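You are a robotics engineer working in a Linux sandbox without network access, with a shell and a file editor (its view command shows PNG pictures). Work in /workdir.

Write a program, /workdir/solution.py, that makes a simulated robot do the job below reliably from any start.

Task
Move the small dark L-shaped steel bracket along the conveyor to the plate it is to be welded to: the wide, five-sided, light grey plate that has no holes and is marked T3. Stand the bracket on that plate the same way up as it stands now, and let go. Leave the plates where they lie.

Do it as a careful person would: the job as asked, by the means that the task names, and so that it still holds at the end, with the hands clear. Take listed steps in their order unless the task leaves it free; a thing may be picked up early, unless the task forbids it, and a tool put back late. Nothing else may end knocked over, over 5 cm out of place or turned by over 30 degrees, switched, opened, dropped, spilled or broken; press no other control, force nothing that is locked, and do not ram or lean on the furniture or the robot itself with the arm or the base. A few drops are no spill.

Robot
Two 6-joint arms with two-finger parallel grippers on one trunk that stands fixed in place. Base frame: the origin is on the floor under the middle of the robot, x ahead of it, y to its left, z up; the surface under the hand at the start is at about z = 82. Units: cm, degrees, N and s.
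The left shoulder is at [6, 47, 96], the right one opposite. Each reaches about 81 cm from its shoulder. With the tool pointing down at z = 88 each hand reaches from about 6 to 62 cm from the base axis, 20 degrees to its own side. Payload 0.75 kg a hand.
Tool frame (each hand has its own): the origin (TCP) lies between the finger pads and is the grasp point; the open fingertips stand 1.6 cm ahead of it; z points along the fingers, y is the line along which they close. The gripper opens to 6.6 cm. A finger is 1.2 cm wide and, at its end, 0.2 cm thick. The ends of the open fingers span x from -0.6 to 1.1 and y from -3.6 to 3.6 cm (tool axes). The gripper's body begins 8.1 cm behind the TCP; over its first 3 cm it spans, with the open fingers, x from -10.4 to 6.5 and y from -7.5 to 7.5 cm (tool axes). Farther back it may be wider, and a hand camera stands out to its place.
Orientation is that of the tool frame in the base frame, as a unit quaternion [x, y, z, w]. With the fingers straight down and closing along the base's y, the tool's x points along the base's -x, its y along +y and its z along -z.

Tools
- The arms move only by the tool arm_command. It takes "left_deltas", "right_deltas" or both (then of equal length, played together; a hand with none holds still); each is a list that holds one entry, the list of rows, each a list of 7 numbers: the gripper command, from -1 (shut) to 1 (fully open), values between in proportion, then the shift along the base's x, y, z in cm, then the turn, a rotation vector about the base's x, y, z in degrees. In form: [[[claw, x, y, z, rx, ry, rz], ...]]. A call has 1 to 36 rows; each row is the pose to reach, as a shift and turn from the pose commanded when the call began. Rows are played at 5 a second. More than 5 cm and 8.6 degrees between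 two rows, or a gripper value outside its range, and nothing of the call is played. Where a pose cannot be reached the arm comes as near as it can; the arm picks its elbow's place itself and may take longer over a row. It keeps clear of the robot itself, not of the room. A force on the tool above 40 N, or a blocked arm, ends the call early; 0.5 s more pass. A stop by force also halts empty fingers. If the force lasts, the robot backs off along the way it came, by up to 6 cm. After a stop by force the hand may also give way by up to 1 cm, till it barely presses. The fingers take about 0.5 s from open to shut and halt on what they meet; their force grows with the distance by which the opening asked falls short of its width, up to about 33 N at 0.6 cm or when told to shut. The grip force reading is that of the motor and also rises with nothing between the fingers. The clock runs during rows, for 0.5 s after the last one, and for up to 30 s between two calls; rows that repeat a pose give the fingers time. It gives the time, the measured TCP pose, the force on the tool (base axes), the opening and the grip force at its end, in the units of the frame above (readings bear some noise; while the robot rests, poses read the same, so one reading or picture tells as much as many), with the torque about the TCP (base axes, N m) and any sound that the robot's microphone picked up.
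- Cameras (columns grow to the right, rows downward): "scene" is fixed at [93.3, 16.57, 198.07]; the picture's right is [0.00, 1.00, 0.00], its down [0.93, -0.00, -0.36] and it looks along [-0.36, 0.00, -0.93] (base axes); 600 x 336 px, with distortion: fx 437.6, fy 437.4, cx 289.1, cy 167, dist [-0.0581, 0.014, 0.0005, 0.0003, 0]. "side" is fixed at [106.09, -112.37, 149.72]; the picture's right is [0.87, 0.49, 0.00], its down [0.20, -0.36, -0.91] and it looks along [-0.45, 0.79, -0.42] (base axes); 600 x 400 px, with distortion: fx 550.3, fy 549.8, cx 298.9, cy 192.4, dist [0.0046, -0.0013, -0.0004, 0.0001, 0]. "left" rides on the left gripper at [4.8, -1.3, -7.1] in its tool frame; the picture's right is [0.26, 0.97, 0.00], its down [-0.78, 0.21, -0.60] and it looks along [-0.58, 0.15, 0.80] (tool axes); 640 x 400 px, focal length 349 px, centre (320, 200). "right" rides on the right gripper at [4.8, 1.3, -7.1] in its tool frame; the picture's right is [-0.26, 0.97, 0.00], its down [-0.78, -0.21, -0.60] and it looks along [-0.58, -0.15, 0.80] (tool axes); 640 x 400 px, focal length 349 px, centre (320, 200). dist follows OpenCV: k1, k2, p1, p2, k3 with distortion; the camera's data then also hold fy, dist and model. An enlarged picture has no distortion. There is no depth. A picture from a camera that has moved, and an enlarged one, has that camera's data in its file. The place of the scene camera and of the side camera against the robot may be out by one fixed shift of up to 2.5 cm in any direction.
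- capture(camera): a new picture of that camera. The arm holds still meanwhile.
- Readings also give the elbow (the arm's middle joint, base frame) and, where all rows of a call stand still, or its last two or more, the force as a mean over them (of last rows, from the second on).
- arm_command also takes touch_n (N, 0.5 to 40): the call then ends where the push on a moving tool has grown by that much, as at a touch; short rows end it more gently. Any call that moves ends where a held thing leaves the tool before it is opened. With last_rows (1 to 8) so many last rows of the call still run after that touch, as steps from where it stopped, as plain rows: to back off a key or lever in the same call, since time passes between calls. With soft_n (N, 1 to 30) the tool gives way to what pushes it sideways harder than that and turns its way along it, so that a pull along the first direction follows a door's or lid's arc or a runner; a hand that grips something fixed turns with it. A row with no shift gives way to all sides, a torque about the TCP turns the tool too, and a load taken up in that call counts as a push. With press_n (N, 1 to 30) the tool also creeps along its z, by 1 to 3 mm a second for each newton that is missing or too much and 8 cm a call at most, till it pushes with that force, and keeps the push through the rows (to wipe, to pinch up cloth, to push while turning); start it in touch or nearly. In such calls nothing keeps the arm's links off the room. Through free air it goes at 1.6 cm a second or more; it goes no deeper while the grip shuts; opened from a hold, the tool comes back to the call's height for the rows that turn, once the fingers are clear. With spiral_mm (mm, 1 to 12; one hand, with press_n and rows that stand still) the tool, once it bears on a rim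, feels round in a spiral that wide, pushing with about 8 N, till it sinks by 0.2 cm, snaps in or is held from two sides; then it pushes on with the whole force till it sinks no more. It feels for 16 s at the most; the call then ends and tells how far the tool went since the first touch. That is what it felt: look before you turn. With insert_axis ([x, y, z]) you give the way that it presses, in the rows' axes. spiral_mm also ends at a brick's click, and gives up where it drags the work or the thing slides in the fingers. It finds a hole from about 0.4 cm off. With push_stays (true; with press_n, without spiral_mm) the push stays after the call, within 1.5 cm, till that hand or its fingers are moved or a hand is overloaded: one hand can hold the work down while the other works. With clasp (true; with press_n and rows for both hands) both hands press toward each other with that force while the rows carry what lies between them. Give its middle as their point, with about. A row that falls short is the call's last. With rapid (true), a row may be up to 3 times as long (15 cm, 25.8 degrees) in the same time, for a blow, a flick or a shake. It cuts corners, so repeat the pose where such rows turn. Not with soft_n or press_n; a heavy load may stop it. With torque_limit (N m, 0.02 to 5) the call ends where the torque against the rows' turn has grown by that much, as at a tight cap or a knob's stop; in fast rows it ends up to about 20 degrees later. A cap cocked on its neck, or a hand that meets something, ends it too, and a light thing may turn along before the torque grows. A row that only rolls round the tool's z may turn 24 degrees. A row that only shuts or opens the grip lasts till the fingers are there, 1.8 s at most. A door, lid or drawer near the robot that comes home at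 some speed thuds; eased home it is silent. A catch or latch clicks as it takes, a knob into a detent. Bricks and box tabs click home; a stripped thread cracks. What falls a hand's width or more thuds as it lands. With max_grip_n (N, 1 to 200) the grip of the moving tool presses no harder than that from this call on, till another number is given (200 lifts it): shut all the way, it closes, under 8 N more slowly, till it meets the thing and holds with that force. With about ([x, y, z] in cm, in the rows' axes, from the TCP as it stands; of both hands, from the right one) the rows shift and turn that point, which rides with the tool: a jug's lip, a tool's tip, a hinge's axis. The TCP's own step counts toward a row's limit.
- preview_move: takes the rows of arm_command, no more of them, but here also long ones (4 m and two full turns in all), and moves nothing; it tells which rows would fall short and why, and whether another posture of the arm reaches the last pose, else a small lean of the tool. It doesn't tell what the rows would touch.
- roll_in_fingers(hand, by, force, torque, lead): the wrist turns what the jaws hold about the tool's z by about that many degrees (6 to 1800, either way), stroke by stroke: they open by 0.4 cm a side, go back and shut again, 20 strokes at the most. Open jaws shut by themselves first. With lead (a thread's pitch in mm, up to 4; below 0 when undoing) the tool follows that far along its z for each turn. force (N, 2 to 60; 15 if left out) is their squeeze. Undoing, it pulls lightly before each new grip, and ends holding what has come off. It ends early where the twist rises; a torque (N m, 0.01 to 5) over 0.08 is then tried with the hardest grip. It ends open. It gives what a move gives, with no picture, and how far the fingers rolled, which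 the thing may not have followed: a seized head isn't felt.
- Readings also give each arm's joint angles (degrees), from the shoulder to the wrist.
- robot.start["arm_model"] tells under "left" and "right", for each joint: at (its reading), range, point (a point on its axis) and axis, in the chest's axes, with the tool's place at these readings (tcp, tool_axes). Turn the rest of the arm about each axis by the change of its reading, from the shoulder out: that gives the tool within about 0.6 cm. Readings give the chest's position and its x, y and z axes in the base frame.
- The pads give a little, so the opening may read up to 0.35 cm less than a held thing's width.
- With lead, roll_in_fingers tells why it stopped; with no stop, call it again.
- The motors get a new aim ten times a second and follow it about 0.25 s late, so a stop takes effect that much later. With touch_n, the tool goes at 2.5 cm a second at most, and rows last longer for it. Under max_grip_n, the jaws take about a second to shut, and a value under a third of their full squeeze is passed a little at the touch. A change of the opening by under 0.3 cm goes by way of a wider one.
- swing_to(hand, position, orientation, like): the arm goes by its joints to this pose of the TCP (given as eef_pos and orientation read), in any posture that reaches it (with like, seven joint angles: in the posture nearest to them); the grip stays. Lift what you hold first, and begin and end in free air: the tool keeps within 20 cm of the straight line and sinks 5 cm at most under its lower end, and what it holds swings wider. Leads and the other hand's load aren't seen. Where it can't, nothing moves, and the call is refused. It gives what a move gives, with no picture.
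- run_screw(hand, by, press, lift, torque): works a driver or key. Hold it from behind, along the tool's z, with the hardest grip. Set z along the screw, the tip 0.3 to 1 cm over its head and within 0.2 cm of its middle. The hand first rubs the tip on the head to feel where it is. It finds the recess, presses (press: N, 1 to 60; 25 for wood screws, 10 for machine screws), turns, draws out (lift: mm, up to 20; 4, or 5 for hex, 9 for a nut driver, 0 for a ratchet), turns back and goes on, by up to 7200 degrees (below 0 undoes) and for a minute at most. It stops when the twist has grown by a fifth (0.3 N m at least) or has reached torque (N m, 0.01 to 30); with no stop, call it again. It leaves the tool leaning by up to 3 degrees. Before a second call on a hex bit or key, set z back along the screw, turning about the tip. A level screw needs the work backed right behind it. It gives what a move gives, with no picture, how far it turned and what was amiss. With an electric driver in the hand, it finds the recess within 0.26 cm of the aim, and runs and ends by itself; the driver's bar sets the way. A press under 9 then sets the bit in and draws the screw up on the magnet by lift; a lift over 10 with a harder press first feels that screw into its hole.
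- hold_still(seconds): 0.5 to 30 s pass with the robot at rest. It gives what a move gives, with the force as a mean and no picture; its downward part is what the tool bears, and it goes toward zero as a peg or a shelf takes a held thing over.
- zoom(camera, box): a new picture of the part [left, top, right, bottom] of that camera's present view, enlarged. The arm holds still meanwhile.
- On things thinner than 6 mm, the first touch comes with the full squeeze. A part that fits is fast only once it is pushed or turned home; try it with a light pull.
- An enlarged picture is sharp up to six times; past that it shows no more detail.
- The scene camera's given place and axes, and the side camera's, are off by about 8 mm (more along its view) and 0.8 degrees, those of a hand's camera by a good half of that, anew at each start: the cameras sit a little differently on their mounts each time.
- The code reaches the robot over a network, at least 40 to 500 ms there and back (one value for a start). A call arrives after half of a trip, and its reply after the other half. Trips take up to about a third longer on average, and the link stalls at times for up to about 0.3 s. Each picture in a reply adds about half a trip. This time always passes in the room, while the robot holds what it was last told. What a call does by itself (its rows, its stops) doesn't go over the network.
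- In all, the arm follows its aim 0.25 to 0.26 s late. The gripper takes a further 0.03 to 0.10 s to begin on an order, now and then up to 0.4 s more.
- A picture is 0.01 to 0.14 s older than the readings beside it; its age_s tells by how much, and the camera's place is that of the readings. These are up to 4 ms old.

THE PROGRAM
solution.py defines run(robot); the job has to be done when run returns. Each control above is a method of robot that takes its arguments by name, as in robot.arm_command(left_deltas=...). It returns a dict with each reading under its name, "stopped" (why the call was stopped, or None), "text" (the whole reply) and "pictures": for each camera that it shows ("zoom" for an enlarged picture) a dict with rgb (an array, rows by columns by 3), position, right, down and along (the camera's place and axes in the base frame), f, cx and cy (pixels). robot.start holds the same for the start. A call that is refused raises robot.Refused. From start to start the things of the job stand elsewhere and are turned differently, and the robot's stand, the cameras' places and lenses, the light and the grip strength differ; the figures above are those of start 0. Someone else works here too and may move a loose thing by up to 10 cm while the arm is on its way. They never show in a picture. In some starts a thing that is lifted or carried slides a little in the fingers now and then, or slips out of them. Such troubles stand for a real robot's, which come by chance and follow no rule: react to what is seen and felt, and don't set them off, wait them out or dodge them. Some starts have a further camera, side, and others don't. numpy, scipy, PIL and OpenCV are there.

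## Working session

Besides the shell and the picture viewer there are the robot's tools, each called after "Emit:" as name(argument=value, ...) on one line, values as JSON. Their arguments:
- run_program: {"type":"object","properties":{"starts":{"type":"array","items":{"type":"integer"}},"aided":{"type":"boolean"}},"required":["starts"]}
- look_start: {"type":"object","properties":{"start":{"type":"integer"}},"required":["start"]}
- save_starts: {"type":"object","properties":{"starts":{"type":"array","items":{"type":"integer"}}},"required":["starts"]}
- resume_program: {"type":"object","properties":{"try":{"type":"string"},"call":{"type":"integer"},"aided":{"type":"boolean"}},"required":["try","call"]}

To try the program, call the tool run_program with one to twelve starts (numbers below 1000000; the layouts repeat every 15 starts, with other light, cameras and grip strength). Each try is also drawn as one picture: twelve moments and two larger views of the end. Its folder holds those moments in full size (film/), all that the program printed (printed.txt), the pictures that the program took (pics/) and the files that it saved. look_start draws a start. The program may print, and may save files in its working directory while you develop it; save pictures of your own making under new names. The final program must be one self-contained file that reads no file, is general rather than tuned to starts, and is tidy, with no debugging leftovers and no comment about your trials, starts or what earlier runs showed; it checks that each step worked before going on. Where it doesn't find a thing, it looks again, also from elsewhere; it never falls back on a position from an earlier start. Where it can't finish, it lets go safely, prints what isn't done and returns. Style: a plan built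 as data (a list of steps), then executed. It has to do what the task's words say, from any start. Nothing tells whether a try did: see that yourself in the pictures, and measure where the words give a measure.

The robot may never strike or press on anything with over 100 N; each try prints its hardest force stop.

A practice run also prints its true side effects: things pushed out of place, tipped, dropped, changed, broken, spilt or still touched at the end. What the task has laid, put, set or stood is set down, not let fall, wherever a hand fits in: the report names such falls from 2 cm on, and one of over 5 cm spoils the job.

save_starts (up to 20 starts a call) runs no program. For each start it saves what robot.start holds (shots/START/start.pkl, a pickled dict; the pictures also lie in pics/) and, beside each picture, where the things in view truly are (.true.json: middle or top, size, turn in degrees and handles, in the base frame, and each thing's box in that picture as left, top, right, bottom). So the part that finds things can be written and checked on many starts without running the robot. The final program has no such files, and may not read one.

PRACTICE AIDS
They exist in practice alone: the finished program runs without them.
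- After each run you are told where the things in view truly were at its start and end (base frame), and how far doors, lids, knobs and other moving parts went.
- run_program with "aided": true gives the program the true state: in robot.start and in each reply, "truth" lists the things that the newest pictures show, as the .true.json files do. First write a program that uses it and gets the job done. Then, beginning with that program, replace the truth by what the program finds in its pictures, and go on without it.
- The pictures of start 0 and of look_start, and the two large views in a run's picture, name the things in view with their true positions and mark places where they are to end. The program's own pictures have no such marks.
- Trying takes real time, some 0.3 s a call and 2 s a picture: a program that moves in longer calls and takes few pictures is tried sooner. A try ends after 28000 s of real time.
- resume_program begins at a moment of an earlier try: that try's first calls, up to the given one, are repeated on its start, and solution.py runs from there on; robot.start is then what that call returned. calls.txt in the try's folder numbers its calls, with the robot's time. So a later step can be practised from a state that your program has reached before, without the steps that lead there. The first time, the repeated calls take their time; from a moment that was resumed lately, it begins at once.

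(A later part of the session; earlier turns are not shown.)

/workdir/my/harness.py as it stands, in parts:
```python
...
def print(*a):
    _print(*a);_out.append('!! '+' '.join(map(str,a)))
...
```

Emit:
run_program(starts=[0,2,10,11,15,17,25,26,32,40,47,6], aided=true)

```text
start 0: the program ran to its end; ended at 151 s after 90 calls; force stops 0; side effects: none; picture: runs/012_start0/film.png
truly, at the start (base frame, cm): angle cleat middle [56.0, 7.6, 85.0], turned 38.0 degrees; corner tab plate middle [59.7, -25.5, 82.3], turned -49.0 degrees; wire brush middle [74.5, 50.5, 84.0], turned 180.0 degrees
truly, at the end (base frame, cm): angle cleat middle [59.1, -26.1, 85.6], turned -53.0 degrees; corner tab plate middle [59.7, -25.5, 82.3], turned -49.0 degrees; narrow bright flat bar middle [57.4, -71.4, 82.3], turned 126.0 degrees
Done: the bracket stands on the plate and the hands are clear.

start 2: the program ran to its end; ended at 136 s after 88 calls; force stops 0; side effects: none; picture: runs/012_start2/film.png
truly, at the start (base frame, cm): angle cleat middle [55.2, 4.4, 85.0], turned 8.0 degrees; corner tab plate middle [64.7, -25.5, 82.3], turned -49.0 degrees
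truly, at the end (base frame, cm): angle cleat middle [61.6, -24.9, 85.6], turned -50.0 degrees; corner tab plate middle [64.7, -25.5, 82.3], turned -49.0 degrees; narrow bright flat bar middle [62.4, -71.4, 82.3], turned 126.0 degrees
Done: the bracket stands on the plate and the hands are clear.

start 10: the program ran to its end; ended at 113 s after 87 calls; force stops 0; side effects: none; picture: runs/012_start10/film.png
truly, at the start (base frame, cm): angle cleat middle [54.6, 11.7, 85.0], turned -17.0 degrees; corner tab plate middle [59.7, -25.5, 82.3], turned -49.0 degrees; wire brush middle [74.5, 62.1, 84.0], turned 180.0 degrees
truly, at the end (base frame, cm): angle cleat middle [56.5, -26.1, 85.6], turned -53.0 degrees; corner tab plate middle [59.7, -25.5, 82.3], turned -49.0 degrees; narrow bright flat bar middle [57.4, -71.4, 82.3], turned 126.0 degrees
Done: the bracket stands on the plate and the hands are clear.

start 11: the program ran to its end; ended at 207 s after 103 calls; force stops 0; side effects: none; picture: runs/012_start11/film.png
truly, at the start (base frame, cm): angle cleat middle [51.6, 22.0, 85.0], turned -35.0 degrees; corner tab plate middle [59.7, -20.5, 82.3], turned -49.0 degrees; wire brush middle [74.5, 77.2, 84.0], turned 180.0 degrees
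truly, at the end (base frame, cm): angle cleat middle [58.2, -19.4, 85.6], turned -42.0 degrees; corner tab plate middle [59.7, -20.5, 82.3], turned -49.0 degrees; narrow bright flat bar middle [57.4, -66.4, 82.3], turned 126.0 degrees
Setback: could not straddle its upright leg: the bracket is no longer under the hand
Done: the bracket stands on the plate and the hands are clear.

start 15: the program ran to its end; ended at 219 s after 135 calls; force stops 0; side effects: none; picture: runs/012_start15/film.png
truly, at the start (base frame, cm): angle cleat middle [56.0, 7.6, 85.0], turned 38.0 degrees; corner tab plate middle [59.7, -25.5, 82.3], turned -49.0 degrees; wire brush middle [74.5, 50.5, 84.0], turned 180.0 degrees
truly, at the end (base frame, cm): angle cleat middle [57.3, -25.1, 85.6], turned -43.0 degrees; corner tab plate middle [59.7, -25.5, 82.3], turned -49.0 degrees; narrow bright flat bar middle [57.4, -71.4, 82.3], turned 126.0 degrees
Setback: could not look at the bracket from the left hand: the hand sees the bracket elsewhere
Setback: could not carry it: the hand did not get to where the bracket is to stand
Done: the bracket stands on the plate and the hands are clear.

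start 17: the program ran to its end; ended at 138 s after 96 calls; force stops 0; side effects: none; picture: runs/012_start17/film.png
truly, at the start (base frame, cm): angle cleat middle [55.2, 4.4, 85.0], turned 8.0 degrees; corner tab plate middle [64.7, -25.5, 82.3], turned -49.0 degrees
truly, at the end (base frame, cm): angle cleat middle [60.7, -25.4, 85.6], turned -50.0 degrees; corner tab plate middle [64.7, -25.5, 82.3], turned -49.0 degrees; narrow bright flat bar middle [62.4, -71.4, 82.3], turned 126.0 degrees
Setback: could not look at the bracket from the right hand: the hand sees the bracket elsewhere
Done: the bracket stands on the plate and the hands are clear.

start 25: the program ran to its end; ended at 212 s after 140 calls; force stops 0; side effects: none; picture: runs/012_start25/film.png
truly, at the start (base frame, cm): angle cleat middle [54.6, 11.7, 85.0], turned -17.0 degrees; corner tab plate middle [59.7, -25.5, 82.3], turned -49.0 degrees
truly, at the end (base frame, cm): angle cleat middle [57.5, -26.0, 85.6], turned -52.0 degrees; corner tab plate middle [59.7, -25.5, 82.3], turned -49.0 degrees; narrow bright flat bar middle [57.4, -71.4, 82.3], turned 126.0 degrees
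Setback: could not straddle its upright leg: the bracket is no longer under the hand
Setback: could not carry it: the bracket has shifted in the fingers
Done: the bracket stands on the plate and the hands are clear.

start 26: the program ran to its end; ended at 320 s after 176 calls; force stops 0; side effects: none; picture: runs/012_start26/film.png
truly, at the start (base frame, cm): angle cleat middle [51.6, 22.0, 85.0], turned -35.0 degrees; corner tab plate middle [59.7, -20.5, 82.3], turned -49.0 degrees
truly, at the end (base frame, cm): angle cleat middle [56.8, -19.2, 85.6], turned -44.0 degrees; corner tab plate middle [59.7, -20.5, 82.3], turned -49.0 degrees; narrow bright flat bar middle [57.4, -66.4, 82.3], turned 126.0 degrees
Setback: could not lift it: the bracket has slid to the fingertips
Setback: could not carry it: the bracket has shifted in the fingers
Setback: could not carry it: the bracket slipped out of the fingers
Done: the bracket stands on the plate and the hands are clear.

start 32: the program ran to its end; ended at 85 s after 58 calls; force stops 0; side effects: none; picture: runs/012_start32/film.png
truly, at the start (base frame, cm): angle cleat middle [55.2, 4.4, 85.0], turned 8.0 degrees; corner tab plate middle [64.7, -25.5, 82.3], turned -49.0 degrees
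truly, at the end (base frame, cm): angle cleat middle [62.1, -24.6, 85.6], turned -50.0 degrees; corner tab plate middle [64.7, -25.5, 82.3], turned -49.0 degrees; narrow bright flat bar middle [62.4, -71.4, 82.3], turned 126.0 degrees
Setback: could not look at the bracket from the right hand: the hand sees the bracket elsewhere
Done: the bracket stands on the plate and the hands are clear.

start 40: the program ran to its end; ended at 130 s after 90 calls; force stops 0; side effects: none; picture: runs/012_start40/film.png
truly, at the start (base frame, cm): angle cleat middle [54.6, 11.7, 85.0], turned -17.0 degrees; corner tab plate middle [59.7, -25.5, 82.3], turned -49.0 degrees; wire brush middle [74.5, 62.1, 84.0], turned 180.0 degrees
truly, at the end (base frame, cm): angle cleat middle [57.6, -26.1, 85.6], turned -53.0 degrees; corner tab plate middle [59.7, -25.5, 82.3], turned -49.0 degrees; narrow bright flat bar middle [57.4, -71.4, 82.3], turned 126.0 degrees
Done: the bracket stands on the plate and the hands are clear.

start 47: the program ran to its end; ended at 350 s after 212 calls; force stops 1, the hardest at 40 N; side effects: none; picture: runs/012_start47/film.png
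truly, at the start (base frame, cm): angle cleat middle [55.2, 4.4, 85.0], turned 8.0 degrees; corner tab plate middle [64.7, -25.5, 82.3], turned -49.0 degrees
truly, at the end (base frame, cm): angle cleat middle [60.7, -25.2, 85.6], turned -49.0 degrees; corner tab plate middle [64.7, -25.5, 82.3], turned -49.0 degrees; narrow bright flat bar middle [62.4, -71.4, 82.3], turned 126.0 degrees
Setback: could not lift it: the bracket has slid to the fingertips
While letting go: stopped in row 8 (right hand): the force on the tool passed its limit at 40 N (the readings are from after the stop); the commanded pose is now the measured one
Setback: could not straddle its upright leg: the bracket is no longer under the hand
Setback: could not lift it: the bracket has slid to the fingertips
Setback: could not carry it: the bracket has slid to the fingertips
Done: the bracket stands on the plate and the hands are clear.

start 6: the program ran to its end; ended at 236 s after 167 calls; force stops 1, the hardest at 40 N; side effects: none; picture: runs/012_start6/film.png
truly, at the start (base frame, cm): angle cleat middle [58.7, 28.4, 85.0], turned 59.0 degrees; corner tab plate middle [59.7, -20.5, 82.3], turned -49.0 degrees
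truly, at the end (base frame, cm): angle cleat middle [58.5, -20.3, 85.6], turned -35.0 degrees; corner tab plate middle [59.7, -20.5, 82.3], turned -49.0 degrees; narrow bright flat bar middle [57.4, -66.4, 82.3], turned 126.0 degrees
Setback: could not carry it: the bracket does not come clear of the belt
While letting go: stopped in row 11 (left hand): the force on the tool passed its limit at 40 N (the readings are from after the stop); the commanded pose is now the measured one
Setback: could not carry it: the bracket has slid to the fingertips
Done: the bracket stands on the plate and the hands are clear.
```

```bash
cd /workdir && python3 my/stats.py 012; grep -H "FORCE" runs/012*/out.txt; for d in runs/012*; do echo $d; grep -E -A0 "^(STYLE|TAKEN|!!)" $d/out.txt | tr '\n' ';' | cut -c1-700; echo; done
```

```text
012_start0 afar 3 0.96/0.00 hand 0.86 near [0.81, 0.82, 0.84] hold 0.78 slid 1 tcpz 3.7 F 24.0 r 52.2 h 1.4..3.9 tilt 4 rel [(85.0, 0), (85.6, 0)] ['-90 -50 40', '90 50 -40']
012_start10 afar 3 0.95/0.00 hand 0.89 near [0.78, 0.8, 0.84] hold 0.87 slid 0 tcpz 3.5 F 26.0 r 50.5 h 1.7..3.8 tilt 2 rel [(85.0, 0), (85.6, 0)] ['-90 -40 30', '90 40 -30']
012_start11 afar 5 0.96/0.55 hand 0.85 near [0.29, 0.78, 0.82] hold 0.85 slid 1 tcpz 4.2 F 25.0 r 52.2 h 1.3..4.1 tilt 2 rel [(85.0, 1), (85.6, 0)] ['-90 -50 40', '-90 -50 40', '90 50 -40']
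012_start15 afar 5 0.92/0.00 hand 0.78 near [0.8, 0.84, 0.85] hold 0.88 slid 0 tcpz 3.8 F 28.0 r 52.3 h 1.2..3.9 tilt 3 rel [(85.0, 0), (85.6, 0)] ['-90 -50 40', '-90 -40 0', '90 30 0']
012_start17 afar 5 0.94/0.32 hand 0.84 near [0.81, 0.82, 0.83] hold 0.78 slid 5 tcpz 4.0 F 26.0 r 51.9 h 1.7..4.5 tilt 2 rel [(85.0, 0), (85.6, 0)] ['-90 -50 40', '90 50 -40']
012_start2 afar 3 0.92/0.00 hand 0.78 near [0.81, 0.84, 0.86] hold 0.89 slid 0 tcpz 3.6 F 28.0 r 51.8 h 1.0..4.2 tilt 3 rel [(85.0, 0), (85.6, 0)] ['-90 -40 30', '90 40 -30']
012_start25 afar 6 0.94/0.45 hand 0.9 near [0.04, 0.79, 0.8] hold 0.59 slid 10 tcpz 4.4 F 26.0 r 53.7 h 1.7..3.9 tilt 5 rel [(85.0, 0), (85.7, 2)] ['-90 -60 10', '90 60 -10', '90 60 -10', '90 20 0']
012_start26 afar 8 0.93/0.44 hand 0.84 near [0.81, 0.82, 0.82] hold 0.63 slid 2 tcpz 6.4 F 35.0 r 59.2 h 0.1..3.9 tilt 5 rel [(85.0, 1), (85.6, 0)] ['-90 -40 40', '-90 -40 -40', '-90 -20 0', '90 30 0', '90 30 0']
012_start32 afar 3 0.85/0.00 hand 0.76 near [0.83, 0.83, 0.84] hold 0.77 slid 5 tcpz 4.1 F 26.0 r 51.2 h 1.3..4.3 tilt 3 rel [(85.6, 0)] ['90 50 -40']
012_start40 afar 3 0.94/0.00 hand 0.86 near [0.84, 0.87, 0.88] hold 0.66 slid 6 tcpz 3.5 F 25.0 r 49.6 h 1.9..3.4 tilt 2 rel [(85.0, 0), (85.6, 0)] ['-90 -40 40', '90 40 -40']
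012_start47 afar 7 0.95/0.00 hand 0.75 near [0.7, 0.72, 0.73] hold 0.68 slid 9 tcpz 5.4 F 40.0 r 54.9 h 0.0..4.2 tilt 8 rel [(85.0, 0), (85.9, 6)] ['90 60 -30', '90 60 -30', '-90 -50 20', '-90 -50 0', '90 30 -10', '90 30 0']
012_start6 afar 6 0.95/0.38 hand 0.77 near [0.72, 0.72, 0.72] hold 0.7 slid 7 tcpz 5.2 F 28.0 r 53.0 h 0.9..8.4 tilt 44 rel [(88.3, 4), (85.6, 0)] ['-90 -50 20', '-90 -50 -20', '90 50 -20', '90 30 0']
runs/012_start0/out.txt:FORCE 50 40
runs/012_start10/out.txt:FORCE 40 30
runs/012_start11/out.txt:FORCE 50 40
runs/012_start15/out.txt:FORCE 50 40
runs/012_start17/out.txt:FORCE 50 40
runs/012_start2/out.txt:FORCE 40 30
runs/012_start25/out.txt:FORCE 60 10
runs/012_start26/out.txt:FORCE 40 40
runs/012_start32/out.txt:FORCE 50 40
runs/012_start40/out.txt:FORCE 40 40
runs/012_start47/out.txt:FORCE 60 30
runs/012_start6/out.txt:FORCE 50 20
runs/012_start0
STYLE [-90 -50 40];--;TAKEN 0.93;--;STYLE [90 50 -40];--;TAKEN 0.86;--;!! Done: the bracket stands on the plate and the hands are clear.;

runs/012_start10
STYLE [-90 -40 30];--;TAKEN 0.93;--;STYLE [90 40 -30];--;TAKEN 0.85;--;!! Done: the bracket stands on the plate and the hands are clear.;

runs/012_start11
STYLE [-90 -50 40];--;!! Setback: could not straddle its upright leg: the bracket is no longer under the hand;--;STYLE [-90 -50 40];--;TAKEN 0.81;--;STYLE [90 50 -40];--;TAKEN 0.85;--;!! Done: the bracket stands on the plate and the hands are clear.;

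runs/012_start15
!! Setback: could not look at the bracket from the left hand: the hand sees the bracket elsewhere;--;STYLE [-90 -50 40];--;TAKEN 0.94;--;!! Setback: could not carry it: the hand did not get to where the bracket is to stand;--;STYLE [-90 -40 0];--;TAKEN 0.98;--;STYLE [90 30 0];--;TAKEN 0.94;--;!! Done: the bracket stands on the plate and the hands are clear.;

runs/012_start17
!! Setback: could not look at the bracket from the right hand: the hand sees the bracket elsewhere;--;STYLE [-90 -50 40];--;TAKEN 0.91;--;STYLE [90 50 -40];--;TAKEN 0.72;--;!! Done: the bracket stands on the plate and the hands are clear.;

runs/012_start2
STYLE [-90 -40 30];--;TAKEN 0.95;--;STYLE [90 40 -30];--;TAKEN 0.87;--;!! Done: the bracket stands on the plate and the hands are clear.;

runs/012_start25
STYLE [-90 -60 10];--;TAKEN 0.74;--;STYLE [90 60 -10];--;!! Setback: could not straddle its upright leg: the bracket is no longer under the hand;--;STYLE [90 60 -10];--;TAKEN 0.82;--;!! Setback: could not carry it: the bracket has shifted in the fingers;--;STYLE [90 20 0];--;TAKEN 0.92;--;!! Done: the bracket stands on the plate and the hands are clear.;

runs/012_start26
STYLE [-90 -40 40];--;TAKEN 0.90;--;!! Setback: could not lift it: the bracket has slid to the fingertips;--;STYLE [-90 -40 -40];--;TAKEN 0.95;--;!! Setback: could not carry it: the bracket has shifted in the fingers;--;STYLE [-90 -20 0];--;TAKEN 0.94;--;STYLE [90 30 0];--;TAKEN 0.90;--;!! Setback: could not carry it: the bracket slipped out of the fingers;--;STYLE [90 30 0];--;TAKEN 0.97;--;!! Done: the bracket stands on the plate and the hands are clear.;

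runs/012_start32
!! Setback: could not look at the bracket from the right hand: the hand sees the bracket elsewhere;--;STYLE [90 50 -40];--;TAKEN 0.78;--;!! Done: the bracket stands on the plate and the hands are clear.;

runs/012_start40
STYLE [-90 -40 40];--;TAKEN 0.94;--;STYLE [90 40 -40];--;TAKEN 0.77;--;!! Done: the bracket stands on the plate and the hands are clear.;

runs/012_start47
STYLE [90 60 -30];--;TAKEN 0.79;--;!! Setback: could not lift it: the bracket has slid to the fingertips;--;!! While letting go: stopped in row 8 (right hand): the force on the tool passed its limit at 40 N (the readings are from after the stop); the commanded pose is now the measured one;--;STYLE [90 60 -30];--;!! Setback: could not straddle its upright leg: the bracket is no longer under the hand;--;STYLE [-90 -50 20];--;TAKEN 0.85;--;!! Setback: could not lift it: the bracket has slid to the fingertips;--;STYLE [-90 -50 0];--;TAKEN 0.83;--;STYLE [90 30 -10];--;TAKEN 0.88;--;!! Setback: could not carry it: the bracket has slid to the fingertips;--;STYLE [90 30 0];--;TAKEN 0.91;--;!! Done: 

runs/012_start6
STYLE [-90 -50 20];--;TAKEN 0.78;--;!! Setback: could not carry it: the bracket does not come clear of the belt;--;!! While letting go: stopped in row 11 (left hand): the force on the tool passed its limit at 40 N (the readings are from after the stop); the commanded pose is now the measured one;--;STYLE [-90 -50 -20];--;TAKEN 0.68;--;STYLE [90 50 -20];--;TAKEN 0.77;--;!! Setback: could not carry it: the bracket has slid to the fingertips;--;STYLE [90 30 0];--;TAKEN 0.97;--;!! Done: the bracket stands on the plate and the hands are clear.;
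```

```bash
cd /workdir && sed -n 6,75p runs/012_start47/out.txt | cut -c1-190
```

```text
find the bracket
bracket_from_afar 0.97 [54.6 3.8 84.8] y7 t1 true ([55.2, 4.4, 85.0], 8.0, 0)
move the hands clear
look at the bracket from the right hand
CHOICE 131.8 [90 60 -30] [61.4 -26.3 85.6] y-50 t0
r t=15 n=27 [49. -6.4 93.1] lag=[-0.4 -0.5 -0.4] Fz=0.9 w=6.62 r=49.9 F=19
r t=17 n=6 [49.4 -6.2 90.8] lag=[-0. -0.3 0.3] Fz=6.4 w=6.62 r=49.6 F=7
bracket_from_hand 0.77 [55.3 3.7 85.3] y8 t4 true ([55.2, 4.4, 85.0], 8.0, 0)
straddle its upright leg
STYLE [90 60 -30]
r t=21 n=10 [46.8 -13.2 91.2] lag=[-0.3 -0.1 -1.6] Fz=-6.8 w=6.62 r=39.8 F=19
bracket_from_near 0.85 [56.5 4.2 87.4] y7 t4 true ([55.2, 4.4, 85.0], 8.0, 0)
r t=24 n=10 [49.8 -7.2 91.7] lag=[-0.3 -0.4 -0.1] Fz=4.1 w=6.62 r=44.4 F=17
bracket_from_near 0.82 [56.4 3.9 87.] y7 t4 true ([55.2, 4.4, 85.0], 8.0, 0)
r t=27 n=9 [51.7 -2.3 89.3] lag=[-0.3 -0.5 -0.3] Fz=4.0 w=6.62 r=48.3 F=18
bracket_from_near 0.82 [56.4 3.8 86.6] y8 t4 true ([55.2, 4.4, 85.0], 8.0, 0)
r t=30 n=10 [53.5 1.9 87.2] lag=[-0.4 -0.5 -0.4] Fz=5.8 w=6.62 r=52.3 F=21
r t=32 n=4 [53.9 2.4 87.5] lag=[-0.3 -0.5 -0.4] Fz=6.3 w=6.62 r=52.8 F=18
bracket_from_near 0.75 [56.3 3.5 86.1] y7 t4 true ([55.2, 4.4, 85.0], 8.0, 0)
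grip it
r t=34 n=3 [53.9 2.5 87.5] lag=[-0.3 -0.3 -0.4] Fz=4.6 w=0.56 r=52.8 F=4
TAKEN 0.79
lift it
r t=36 n=6 [53.5 2.3 87.5] lag=[-0.4 -0.3 -2.8] Fz=-9.8 w=0.56 r=52.7 F=25
r t=38 n=5 [53.5 2.1 87.6] lag=[-0.8 -0.7 -5.6] Fz=-15.3 w=0.56 r=52.8 F=16
LOCAL 0.81
bracket_in_fingers 0.92 [56.7 2.2 84.1] y-29 t28 true ([55.1, 3.0, 85.2], -23.0, 1)
HOLD 0.81 tcp [-2.9 -0.8 4.5] [56.4 1.5 85.9] y-30 t5 gap -1.2 true ([55.1, 3.0, 85.2], -23.0, 1)
r t=41 n=6 [53.6 2. 87.7] lag=[-0.6 -0.8 -9.1] Fz=-30.1 w=0.56 r=53.2 F=40
LOCAL 0.78
bracket_in_fingers 0.85 [57.2 3. 82.2] y-29 t18 true ([55.3, 2.7, 85.3], -23.0, 4)
HOLD 0.78 tcp [-2.9 -0.9 4.5] [56.5 1.4 86.] y-31 t3 gap -1.0 true ([55.3, 2.7, 85.3], -23.0, 4)
r t=44 n=6 [53.3 1.8 87.8] lag=[-0.9 -0.9 -12.4] Fz=-14.6 w=0.56 r=53.0 F=31
LOCAL 0.70
bracket_in_fingers 0.91 [56.3 1.8 84.1] y-30 t32 true ([54.9, 2.6, 85.4], -23.0, 4)
HOLD 0.91 tcp [-2.9 -3.1 5.2] [56.3 1.8 84.1] y-30 t32 gap -4.5 true ([54.9, 2.6, 85.4], -23.0, 4)
!! Setback: could not lift it: the bracket has slid to the fingertips
r t=47 n=10 [53.6 2.2 87.3] lag=[0. 0. 0.] Fz=29.0 w=0.58 r=53.7 F=1 stopped in row 8 (right hand): the force on the tool passed its limit at 40 N (the readings are from after the stop); the
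!! While letting go: stopped in row 8 (right hand): the force on the tool passed its limit at 40 N (the readings are from after the stop); the commanded pose is now the measured one
r t=48 n=3 [53.6 2.2 87.3] lag=[0. 0. 0.] Fz=-0.4 w=6.56 r=53.7 F=1
r t=51 n=10 [52.7 -2.3 94.6] lag=[0.2 0.4 -1.4] Fz=-5.9 w=6.56 r=51.3 F=25
move the hands clear
r t=53 n=7 [50.2 -4.5 101.1] lag=[0.4 0.5 -0.9] Fz=-2.5 w=6.56 r=49.9 F=22
r t=59 n=26 [30.6 -54.8 107.3] lag=[0.6 0.2 1.3] Fz=5.0 w=6.56 r=40.4 F=12
find the plate
find the bracket
bracket_from_afar 0.97 [54.7 2.3 84.7] y-24 t1 true ([55.3, 3.0, 85.0], -23.0, 0)
move the hands clear
look at the bracket from the right hand
CHOICE 147.5 [90 60 -30] [61.4 -26.3 85.6] y-50 t0
r t=67 n=25 [48.6 -7.6 93.] lag=[-0.7 -0.4 -0.2] Fz=1.1 w=6.56 r=48.3 F=18
r t=69 n=6 [48.6 -7.3 90.5] lag=[-0.6 -0.1 0.2] Fz=4.9 w=6.56 r=47.7 F=5
bracket_from_hand 0.75 [55.8 2.1 85.1] y-29 t2 true ([55.3, 3.0, 85.0], -23.0, 0)
straddle its upright leg
STYLE [90 60 -30]
r t=72 n=15 [43.2 -4.5 89.7] lag=[4.2 1.3 -3.4] Fz=-5.8 w=6.56 r=42.2 F=20
bracket_from_near 0.80 [56.9 0.1 84.] y-27 t2 true ([55.3, 3.0, 85.0], -23.0, 0)
r t=73 n=11 [43. -4.4 89.7] lag=[-2.7 0.5 0.2] Fz=-5.6 w=6.56 r=42.2 F=7
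bracket_from_near 0.80 [56.8 0.4 83.9] y-26 t2 true ([55.3, 3.0, 85.0], -23.0, 0)
r t=77 n=15 [47.7 -1.4 88.7] lag=[-2.5 0.4 1.7] Fz=4.2 w=6.56 r=47.0 F=10
bracket_from_near 0.79 [56.3 1.1 84.1] y-25 t3 true ([55.3, 3.0, 85.0], -23.0, 0)
r t=82 n=17 [50.8 2. 87.] lag=[-2.6 0.6 1.8] Fz=5.4 w=6.56 r=51.6 F=22
r t=84 n=7 [53.6 1.6 85.5] lag=[-2.5 0.9 2.] Fz=6.1 w=6.56 r=51.6 F=8
bracket_from_near 0.84 [59.8 0.8 85.2] y-15 t1 true ([57.5, 3.6, 85.0], -10.0, 0)
!! Setback: could not straddle its upright leg: the bracket is no longer under the hand
r t=88 n=11 [49.2 -1.9 93.6] lag=[-2.2 0.7 -0.4] Fz=-8.5 w=6.56 r=47.4 F=19
move the hands clear
r t=90 n=11 [44.4 -3.6 101.8] lag=[-2.1 1.1 -0.2] Fz=-1.9 w=6.56 r=48.0 F=17
r t=97 n=30 [28.2 -54.2 108.] lag=[-1.8 0.8 2.] Fz=4.8 w=6.56 r=41.9 F=15
find the plate
```

```bash
cd /workdir && cat > my/j.py <<'E'
import sys,pickle,numpy as np
from scipy.spatial.transform import Rotation as R
st,log=pickle.load(open('runs/%s/calls.pkl'%sys.argv[1],'rb'));t0,t1=map(float,sys.argv[2:4])
for step,n,k,r in log:
    if n=='arm_command' and t0<=r['clock']<=t1:
        a=[x for x in k if x.endswith('deltas')][0][:-7]
        z=R.from_quat(r[a+'_orientation']).as_matrix()[:,2]
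        print('%.0f'%r['clock'],step[:10],a[0],r[a+'_eef_pos'],'tilt %.0f'%np.degrees(np.arccos(-z[2])),r[a+'_joint angles'],r[a+'_contact_force'],r[a+'_wrist_torque'],'|',[l for l in r['text'].split('\n') if not l.startswith(('left_','right_','clock','chest'))])
E
python3 my/j.py 012_start47 15 90 | cut -c1-520; python3 - <<'E'
import pickle
s=pickle.load(open('/workdir/shots/0/start.pkl','rb'))
print(s['arm_model']['left'])
E
```

```text
15 look at th r [49.02, -6.43, 93.11] tilt 39 [36.6, 29.9, 0.0, 80.4, 32.1, 40.4, -48.8] [-15.6, -11.5, 0.8] [-0.24, 0.26, 0.24] | ["right joints allow a turn about the tool's z of: [220.0, -120.0]"]
17 look at th r [49.37, -6.22, 90.77] tilt 40 [36.5, 32.2, 0.0, 81.4, 35.2, 37.2, -52.7] [2.9, 0.9, 6.4] [-0.19, 0.27, 0.24] | ["right joints allow a turn about the tool's z of: [230.0, -120.0]"]
21 straddle i r [46.79, -13.25, 91.24] tilt 59 [26.3, 22.6, 0.0, 108.9, 91.5, 37.8, -113.4] [15.1, 9.0, -6.5] [-0.33, -0.16, -0.27] | ["right joints allow a turn about the tool's z of: [290.0, -60.0]"]
24 straddle i r [49.81, -7.2, 91.71] tilt 63 [31.6, 30.2, 0.0, 97.0, 96.8, 33.5, -114.5] [-13.2, -9.5, 3.8] [0.22, 0.08, 0.29] | ["right joints allow a turn about the tool's z of: [290.0, -60.0]"]
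27 straddle i r [51.74, -2.28, 89.26] tilt 64 [35.4, 39.6, 0.0, 85.3, 97.2, 30.1, -111.9] [-13.1, -12.2, 4.3] [0.25, 0.13, 0.29] | ["right joints allow a turn about the tool's z of: [280.0, -60.0]"]
30 straddle i r [53.52, 1.91, 87.21] tilt 64 [37.9, 48.7, 0.0, 71.8, 90.2, 28.1, -102.8] [-15.0, -13.4, 4.6] [0.22, 0.13, 0.27] | ["right joints allow a turn about the tool's z of: [280.0, -70.0]"]
32 straddle i r [53.94, 2.38, 87.48] tilt 64 [38.3, 49.3, 0.0, 70.0, 89.0, 27.1, -101.7] [-12.4, -11.3, 5.3] [0.02, 0.02, 0.19] | ["right joints allow a turn about the tool's z of: [270.0, -70.0]"]
34 grip it r [53.92, 2.53, 87.53] tilt 64 [38.4, 49.5, 0.0, 69.8, 89.5, 26.9, -102.1] [-0.6, -2.2, 3.7] [-0.11, 0.21, 0.35] | ["right joints allow a turn about the tool's z of: [270.0, -70.0]"]
36 lift it r [53.53, 2.27, 87.48] tilt 62 [38.2, 48.9, 0.0, 70.1, 84.8, 27.9, -97.3] [17.2, 15.2, -9.9] [0.09, -0.28, -0.33] | ["right joints allow a turn about the tool's z of: [270.0, -80.0]"]
38 lift it r [53.5, 2.13, 87.58] tilt 61 [38.2, 48.5, 0.0, 69.9, 81.7, 27.8, -93.3] [3.4, 1.5, -16.0] [0.19, 0.31, 0.31] | ["right joints allow a turn about the tool's z of: [270.0, -80.0]"]
41 lift it r [53.62, 2.02, 87.66] tilt 59 [38.3, 48.4, 0.0, 68.0, 72.2, 28.0, -83.3] [21.1, 16.0, -29.7] [0.01, -0.09, -0.35] | ["right joints allow a turn about the tool's z of: [260.0, -90.0]"]
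44 lift it r [53.26, 1.78, 87.78] tilt 58 [38.2, 47.7, 0.0, 69.0, 71.8, 28.7, -82.3] [21.8, 17.1, -13.7] [-0.11, 0.11, 0.13] | ["right joints allow a turn about the tool's z of: [260.0, -90.0]"]
47 lift it r [53.58, 2.17, 87.29] tilt 58 [38.0, 49.5, 0.0, 66.5, 70.9, 29.9, -81.8] [-0.1, 0.3, 0.4] [0.09, -0.32, -0.03] | ["right joints allow a turn about the tool's z of: [250.0, -90.0]", 'stops so far: 1, the hardest at 40 N', 'stopped in row 8 (right hand): the force on the tool passed its limit at 40 N (the readings are from after the stop); the commanded pose is now the measured one']
48 lift it r [53.58, 2.17, 87.31] tilt 58 [38.0, 49.5, 0.0, 66.5, 70.9, 29.9, -81.3] [0.6, -0.2, -0.6] [0.13, 0.19, 0.26] | ["right joints allow a turn about the tool's z of: [250.0, -90.0]", 'stops so far: 1, the hardest at 40 N']
51 lift it r [52.71, -2.29, 94.56] tilt 57 [34.6, 36.6, 0.0, 75.4, 64.3, 34.8, -75.0] [18.9, 14.7, -5.4] [-0.01, -0.21, -0.31] | ["right joints allow a turn about the tool's z of: [250.0, -100.0]", 'stops so far: 1, the hardest at 40 N']
53 move the h r [50.21, -4.54, 101.12] tilt 57 [34.1, 25.9, 0.0, 80.2, 56.7, 38.4, -65.2] [17.3, 13.1, -2.7] [0.13, -0.19, -0.33] | ["right joints allow a turn about the tool's z of: [240.0, -110.0]", 'stops so far: 1, the hardest at 40 N']
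59 move the h r [30.62, -54.78, 107.27] tilt 1 [-17.8, -19.4, 0.0, 107.5, 0.3, 91.4, -18.3] [11.2, -2.8, 4.7] [0.02, -0.3, 0.01] | ["right joints allow a turn about the tool's z of: [190.0, -150.0]", 'stops so far: 1, the hardest at 40 N']
67 look at th r [48.58, -7.65, 93.01] tilt 40 [36.3, 27.1, 0.0, 85.6, 33.1, 36.5, -49.6] [-14.0, -11.6, 2.1] [-0.18, 0.29, 0.22] | ["right joints allow a turn about the tool's z of: [220.0, -120.0]", 'stops so far: 1, the hardest at 40 N']
69 look at th r [48.65, -7.28, 90.46] tilt 40 [36.5, 29.5, 0.0, 87.2, 37.2, 32.7, -54.5] [-3.3, -2.4, 3.6] [-0.01, 0.22, 0.13] | ["right joints allow a turn about the tool's z of: [230.0, -120.0]", 'stops so far: 1, the hardest at 40 N']
72 straddle i r [43.21, -4.53, 89.7] tilt 48 [49.2, 23.9, 0.0, 102.9, -14.2, 5.3, 17.1] [11.4, 14.9, -5.8] [-0.37, 0.2, -0.11] | ["right hand out of reach, approached as far as the arm can: row 8 (row 8: the arm can't take that pose from this posture; short by 1.0 cm and 4.0 degrees)", "right joints allow a turn about the tool's z of: [160.0, -210.0]", 'stops so far: 1, the hardest at 40 N']
73 straddle i r [43.05, -4.45, 89.7] tilt 48 [49.2, 23.8, 0.0, 102.9, -8.7, 5.5, 10.3] [1.8, 2.9, -5.6] [-0.2, 0.08, 0.01] | ["right hand out of reach, approached as far as the arm can: row 1 (row 1: the arm can't take that pose from this posture; short by 0.8 cm and 3.0 degrees)", "right joints allow a turn about the tool's z of: [180.0, -190.0]", 'stops so far: 1, the hardest at 40 N']
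77 straddle i r [47.73, -1.38, 88.69] tilt 49 [47.0, 33.2, 0.0, 89.4, 11.7, 8.4, -11.2] [-5.0, -6.8, 4.6] [-0.22, 0.38, 0.05] | ["right joints allow a turn about the tool's z of: [190.0, -170.0]", 'stops so far: 1, the hardest at 40 N']
82 straddle i r [50.81, 2.0, 87.03] tilt 49 [46.4, 42.8, 0.0, 74.3, 14.7, 14.9, -14.5] [-14.9, -15.0, 5.4] [-0.21, 0.26, 0.05] | ["right joints allow a turn about the tool's z of: [190.0, -160.0]", 'stops so far: 1, the hardest at 40 N']
84 straddle i r [53.58, 1.63, 85.52] tilt 57 [49.0, 47.1, 0.0, 74.6, -81.6, 11.7, 89.7] [-2.3, -3.9, 6.0] [0.2, 0.19, 0.3] | ["right joints allow a turn about the tool's z of: [80.0, -270.0]", 'stops so far: 1, the hardest at 40 N']
88 straddle i r [49.25, -1.86, 93.56] tilt 56 [50.4, 29.8, 0.0, 88.4, -61.2, 15.1, 69.5] [11.7, 13.1, -8.3] [0.23, -0.01, 0.28] | ["right joints allow a turn about the tool's z of: [100.0, -240.0]", 'stops so far: 1, the hardest at 40 N']
{'at': [-33.6, 2.66, 0.0, 83.53, -0.02, 96.08, -33.59], 'range': [[-175.0, 175.0], [-104.0, 70.0], [0.0, 0.0], [2.0, 178.0], [-175.0, 175.0], [-105.0, 126.0], [-175.0, 175.0]], 'point': [[6.0, 47.0, -4.81], [6.0, 47.0, 0.0], [6.0, 47.0, 0.0], [12.12, 51.06, 29.69], [28.74, 62.11, 31.02], [37.05, 67.63, 31.68], [36.7, 67.4, 21.22]], 'axis': [[0.0, 0.0, -1.0], [-0.5534, 0.8329, 0.0], [0.0, 0.0, 0.0], [-0.5534, 0.8329, 0.0], [-0.8311, -0.5522, -0.0664], [-0.5535, 0.8329, 0.0003], [0.0332, 0.0218, 0.9992]], 'slides': [False, False, False, False, False, False, False], 'tcp': [36.39, 67.2, 11.72], 'tool_axes': [[-0.9995, -0.0008, 0.0325], [-0.0015, 0.9998, -0.0217], [-0.0324, -0.0218, -0.9992]]}
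```

```bash
cd /workdir && grep -n -A75 -m1 "^grip it" runs/012_start6/out.txt | cut -c1-170
```

```text
24:grip it
25-l t=30 n=3 [56.5 25.5 85.6] lag=[-0.2 0.1 0.1] Fz=5.3 w=0.56 r=40.1 F=11
26-TAKEN 0.78
27-lift it
28-l t=32 n=6 [56. 26. 85.8] lag=[-0.6 0.5 -2.6] Fz=-12.8 w=0.56 r=40.1 F=17
29-l t=34 n=5 [56.3 25.5 87.9] lag=[-0.8 0.4 -3.1] Fz=-10.0 w=0.56 r=40.3 F=11
30-LOCAL 0.84
31-bracket_in_fingers 0.85 [57.9 28.1 87.3] y76 t4 true ([57.9, 29.1, 87.2], 79.0, 0)
32-HOLD 0.84 tcp [-3. 1. 3.7] [58. 28.1 87.1] y77 t1 gap 2.3 true ([57.9, 29.1, 87.2], 79.0, 0)
33-carry it
34-l t=36 n=7 [54. 19.4 88.3] lag=[-0.5 0.5 -3.1] Fz=-9.7 w=0.56 r=40.4 F=14
35-HOLD 0.86 tcp [-3. 1.1 3.9] [56.3 21.6 87.5] y61 t2 gap 2.5 true ([56.4, 22.6, 87.9], 64.0, 2)
36-l t=38 n=7 [53. 18. 88.3] lag=[2.2 4.7 -3.3] Fz=-7.0 w=0.56 r=40.4 F=9
37-HOLD 0.90 tcp [-3. 1.1 3.9] [55.6 19.9 87.5] y57 t1 gap 2.5 true ([55.7, 20.9, 87.9], 60.0, 1)
38-l t=39 n=8 [52.7 17.3 88.4] lag=[7.5 11.2 -3.4] Fz=-7.5 w=0.56 r=40.5 F=9
39-HOLD 0.90 tcp [-3. 1.1 3.9] [55.4 19.2 87.6] y55 t2 gap 2.6 true ([55.5, 20.2, 88.1], 58.0, 2)
40-l t=44 n=23 [50.4 17.8 86.2] lag=[10. 12.5 -2.9] Fz=-11.9 w=0.56 r=38.7 F=21
41-HOLD 0.90 tcp [-3. 1.1 4.] [53.1 19.6 85.4] y54 t3 gap 0.3 true ([53.1, 20.4, 85.9], 57.0, 2)
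42-l t=45 n=5 [50.3 17.7 86.3] lag=[9.9 12.2 -5.2] Fz=-12.2 w=0.56 r=38.6 F=20
43-HOLD 0.91 tcp [-3. 1.2 4.] [53. 19.6 85.5] y54 t3 gap 0.4 true ([53.0, 20.3, 86.0], 56.0, 2)
44-l t=46 n=5 [50.3 17.7 86.4] lag=[10. 11.9 -7.5] Fz=-13.3 w=0.56 r=38.6 F=20
45-HOLD 0.90 tcp [-3.1 1.2 4.] [53. 19.6 85.5] y54 t4 gap 0.4 true ([53.0, 20.3, 86.1], 56.0, 2)
46-l t=48 n=5 [50.3 17.7 86.4] lag=[10. 11.6 -9.6] Fz=-14.5 w=0.56 r=38.6 F=19
47-HOLD 0.91 tcp [-3.1 1.2 3.8] [53. 19.6 85.6] y55 t3 gap 0.5 true ([53.0, 20.2, 86.1], 57.0, 1)
48-l t=49 n=5 [50.2 17.7 86.6] lag=[10.1 11.4 -11.6] Fz=-14.5 w=0.56 r=38.6 F=20
49-HOLD 0.90 tcp [-3.1 1.3 3.8] [53. 19.5 85.8] y55 t2 gap 0.7 true ([53.0, 20.2, 86.3], 56.0, 1)
50-l t=50 n=4 [50.2 17.6 86.7] lag=[10.2 11.2 -13.3] Fz=-14.0 w=0.56 r=38.6 F=19
51-!! Setback: could not carry it: the bracket does not come clear of the belt
52-l t=53 n=14 [60.3 24.3 84.5] lag=[0. 0. 0.] Fz=-2.7 w=0.56 r=45.7 F=16 stopped in row 11 (left hand): the force on the tool passed its limit at 40 N (the readings are 
53-!! While letting go: stopped in row 11 (left hand): the force on the tool passed its limit at 40 N (the readings are from after the stop); the commanded pose is now th
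54-l t=55 n=3 [60.4 24.8 84.9] lag=[0.1 0.4 0.3] Fz=0.5 w=6.55 r=45.5 F=7
55-l t=58 n=12 [54.2 21.1 94.6] lag=[-0. -0.4 -1.1] Fz=-5.5 w=6.57 r=44.2 F=15
56-move the hands clear
57-l t=60 n=7 [50.9 22.5 101.4] lag=[0.2 -0.5 -0.7] Fz=-1.8 w=6.57 r=43.2 F=15
58-l t=64 n=18 [30. 54.7 106.5] lag=[0. -0.3 0.5] Fz=-3.2 w=6.57 r=39.7 F=8
59-find the plate
60-find the bracket
61-bracket_from_afar 0.96 [60.7 30. 85.] y87 t1 true ([61.2, 28.8, 85.0], 87.0, 0)
62-move the hands clear
63-look at the bracket from the left hand
64-CHOICE 135.9 [-90 -50 -20] [42. 6. 85.] y15 t0
65-l t=69 n=16 [52.1 28.9 97.7] lag=[-0.5 -0.2 0.8] Fz=-1.6 w=6.57 r=47.9 F=15
66-l t=71 n=7 [52.3 28.6 95.1] lag=[-0.3 -0.5 1.1] Fz=6.4 w=6.57 r=46.9 F=7
67-bracket_from_hand 0.77 [62. 28.8 85.] y86 t1 true ([61.2, 28.8, 85.0], 87.0, 0)
68-straddle its upright leg
69-STYLE [-90 -50 -20]
70-l t=74 n=11 [49.6 30.7 92.] lag=[0.4 -0.5 -0.2] Fz=-4.2 w=6.57 r=33.8 F=17
71-bracket_from_near 0.78 [61.4 28.1 85.] y84 t1 true ([61.2, 28.8, 85.0], 87.0, 0)
72-l t=76 n=8 [53.3 28.4 90.4] lag=[0.1 -0.4 0.8] Fz=4.1 w=6.57 r=37.0 F=12
73-bracket_from_near 0.78 [61.3 28.2 84.9] y85 t1 true ([61.2, 28.8, 85.0], 87.0, 0)
74-l t=77 n=8 [53.3 28.4 90.5] lag=[-3.9 1.3 3.1] Fz=2.7 w=6.57 r=37.0 F=8
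75-bracket_from_near 0.77 [61.3 28.2 84.9] y85 t1 true ([61.2, 28.8, 85.0], 87.0, 0)
76-l t=82 n=17 [56.6 27. 88.6] lag=[-3.8 1.4 3.] Fz=5.9 w=6.57 r=40.1 F=10
77-l t=84 n=9 [60.5 25.7 85.5] lag=[-3.6 1.6 2.9] Fz=7.2 w=6.57 r=43.2 F=13
78-bracket_from_near 0.72 [61.4 28.2 84.7] y85 t1 true ([61.2, 28.8, 85.0], 87.0, 0)
79-grip it
80-l t=86 n=3 [60.6 25.7 85.6] lag=[-3.6 1.5 3.] Fz=5.9 w=0.58 r=43.2 F=8
81-TAKEN 0.68
82-lift it
83-l t=89 n=8 [56.5 27.6 88.4] lag=[-4.1 1.9 0.] Fz=-11.3 w=0.58 r=40.6 F=13
84-l t=91 n=7 [60.8 25.1 90.6] lag=[-3.8 1.4 2.2] Fz=4.0 w=0.58 r=43.6 F=10
85-LOCAL 0.70
86-bracket_in_fingers 0.70 [62.5 27.7 89.8] y65 t4 true ([62.4, 28.2, 89.8], 65.0, 3)
87-HOLD 0.70 tcp [-3.1 0.4 3.7] [62.5 27.7 89.8] y65 t4 gap 4.8 true ([62.4, 28.2, 89.8], 65.0, 3)
88-carry it
89-l t=93 n=7 [57.7 20. 88.1] lag=[-3.9 1.7 2.1] Fz=2.0 w=0.58 r=43.7 F=12
90-HOLD 0.86 tcp [-3.1 0.4 3.8] [59.7 22.3 87.4] y55 t2 gap 2.6 true ([59.6, 22.8, 87.5], 56.0, 3)
91-l t=95 n=7 [54.2 15.5 87.4] lag=[-3.6 1.6 1.3] Fz=-6.4 w=0.58 r=43.2 F=9
92-HOLD 0.89 tcp [-3.1 0.4 3.9] [56.7 17.4 86.7] y46 t4 gap 1.7 true ([56.6, 18.0, 86.9], 46.0, 3)
93-l t=97 n=4 [54.1 15.5 87.4] lag=[-3.8 1.5 0.4] Fz=-10.8 w=0.58 r=43.1 F=19
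94-HOLD 0.90 tcp [-3. 0.5 3.9] [56.5 17.4 86.5] y45 t3 gap 1.6 true ([56.4, 18.0, 86.8], 46.0, 1)
95-l t=99 n=4 [54.1 15.7 88.1] lag=[-3.8 1.6 0.] Fz=-13.2 w=0.58 r=42.9 F=22
96-HOLD 0.90 tcp [-3. 0.4 3.8] [56.5 17.6 87.2] y45 t2 gap 2.4 true ([56.5, 18.1, 87.5], 46.0, 0)
97-l t=101 n=6 [50. 11.6 88.4] lag=[-3.6 1.8 0.1] Fz=-13.2 w=0.58 r=42.2 F=21
98-HOLD 0.85 tcp [-3. 0.4 3.8] [52.7 13. 87.6] y35 t1 gap 2.9 true ([52.7, 13.6, 87.9], 36.0, 1)
99-l t=103 n=7 [45.6 7.7 88.5] lag=[-3.5 1.7 0.2] Fz=-13.2 w=0.58 r=42.1 F=21
```

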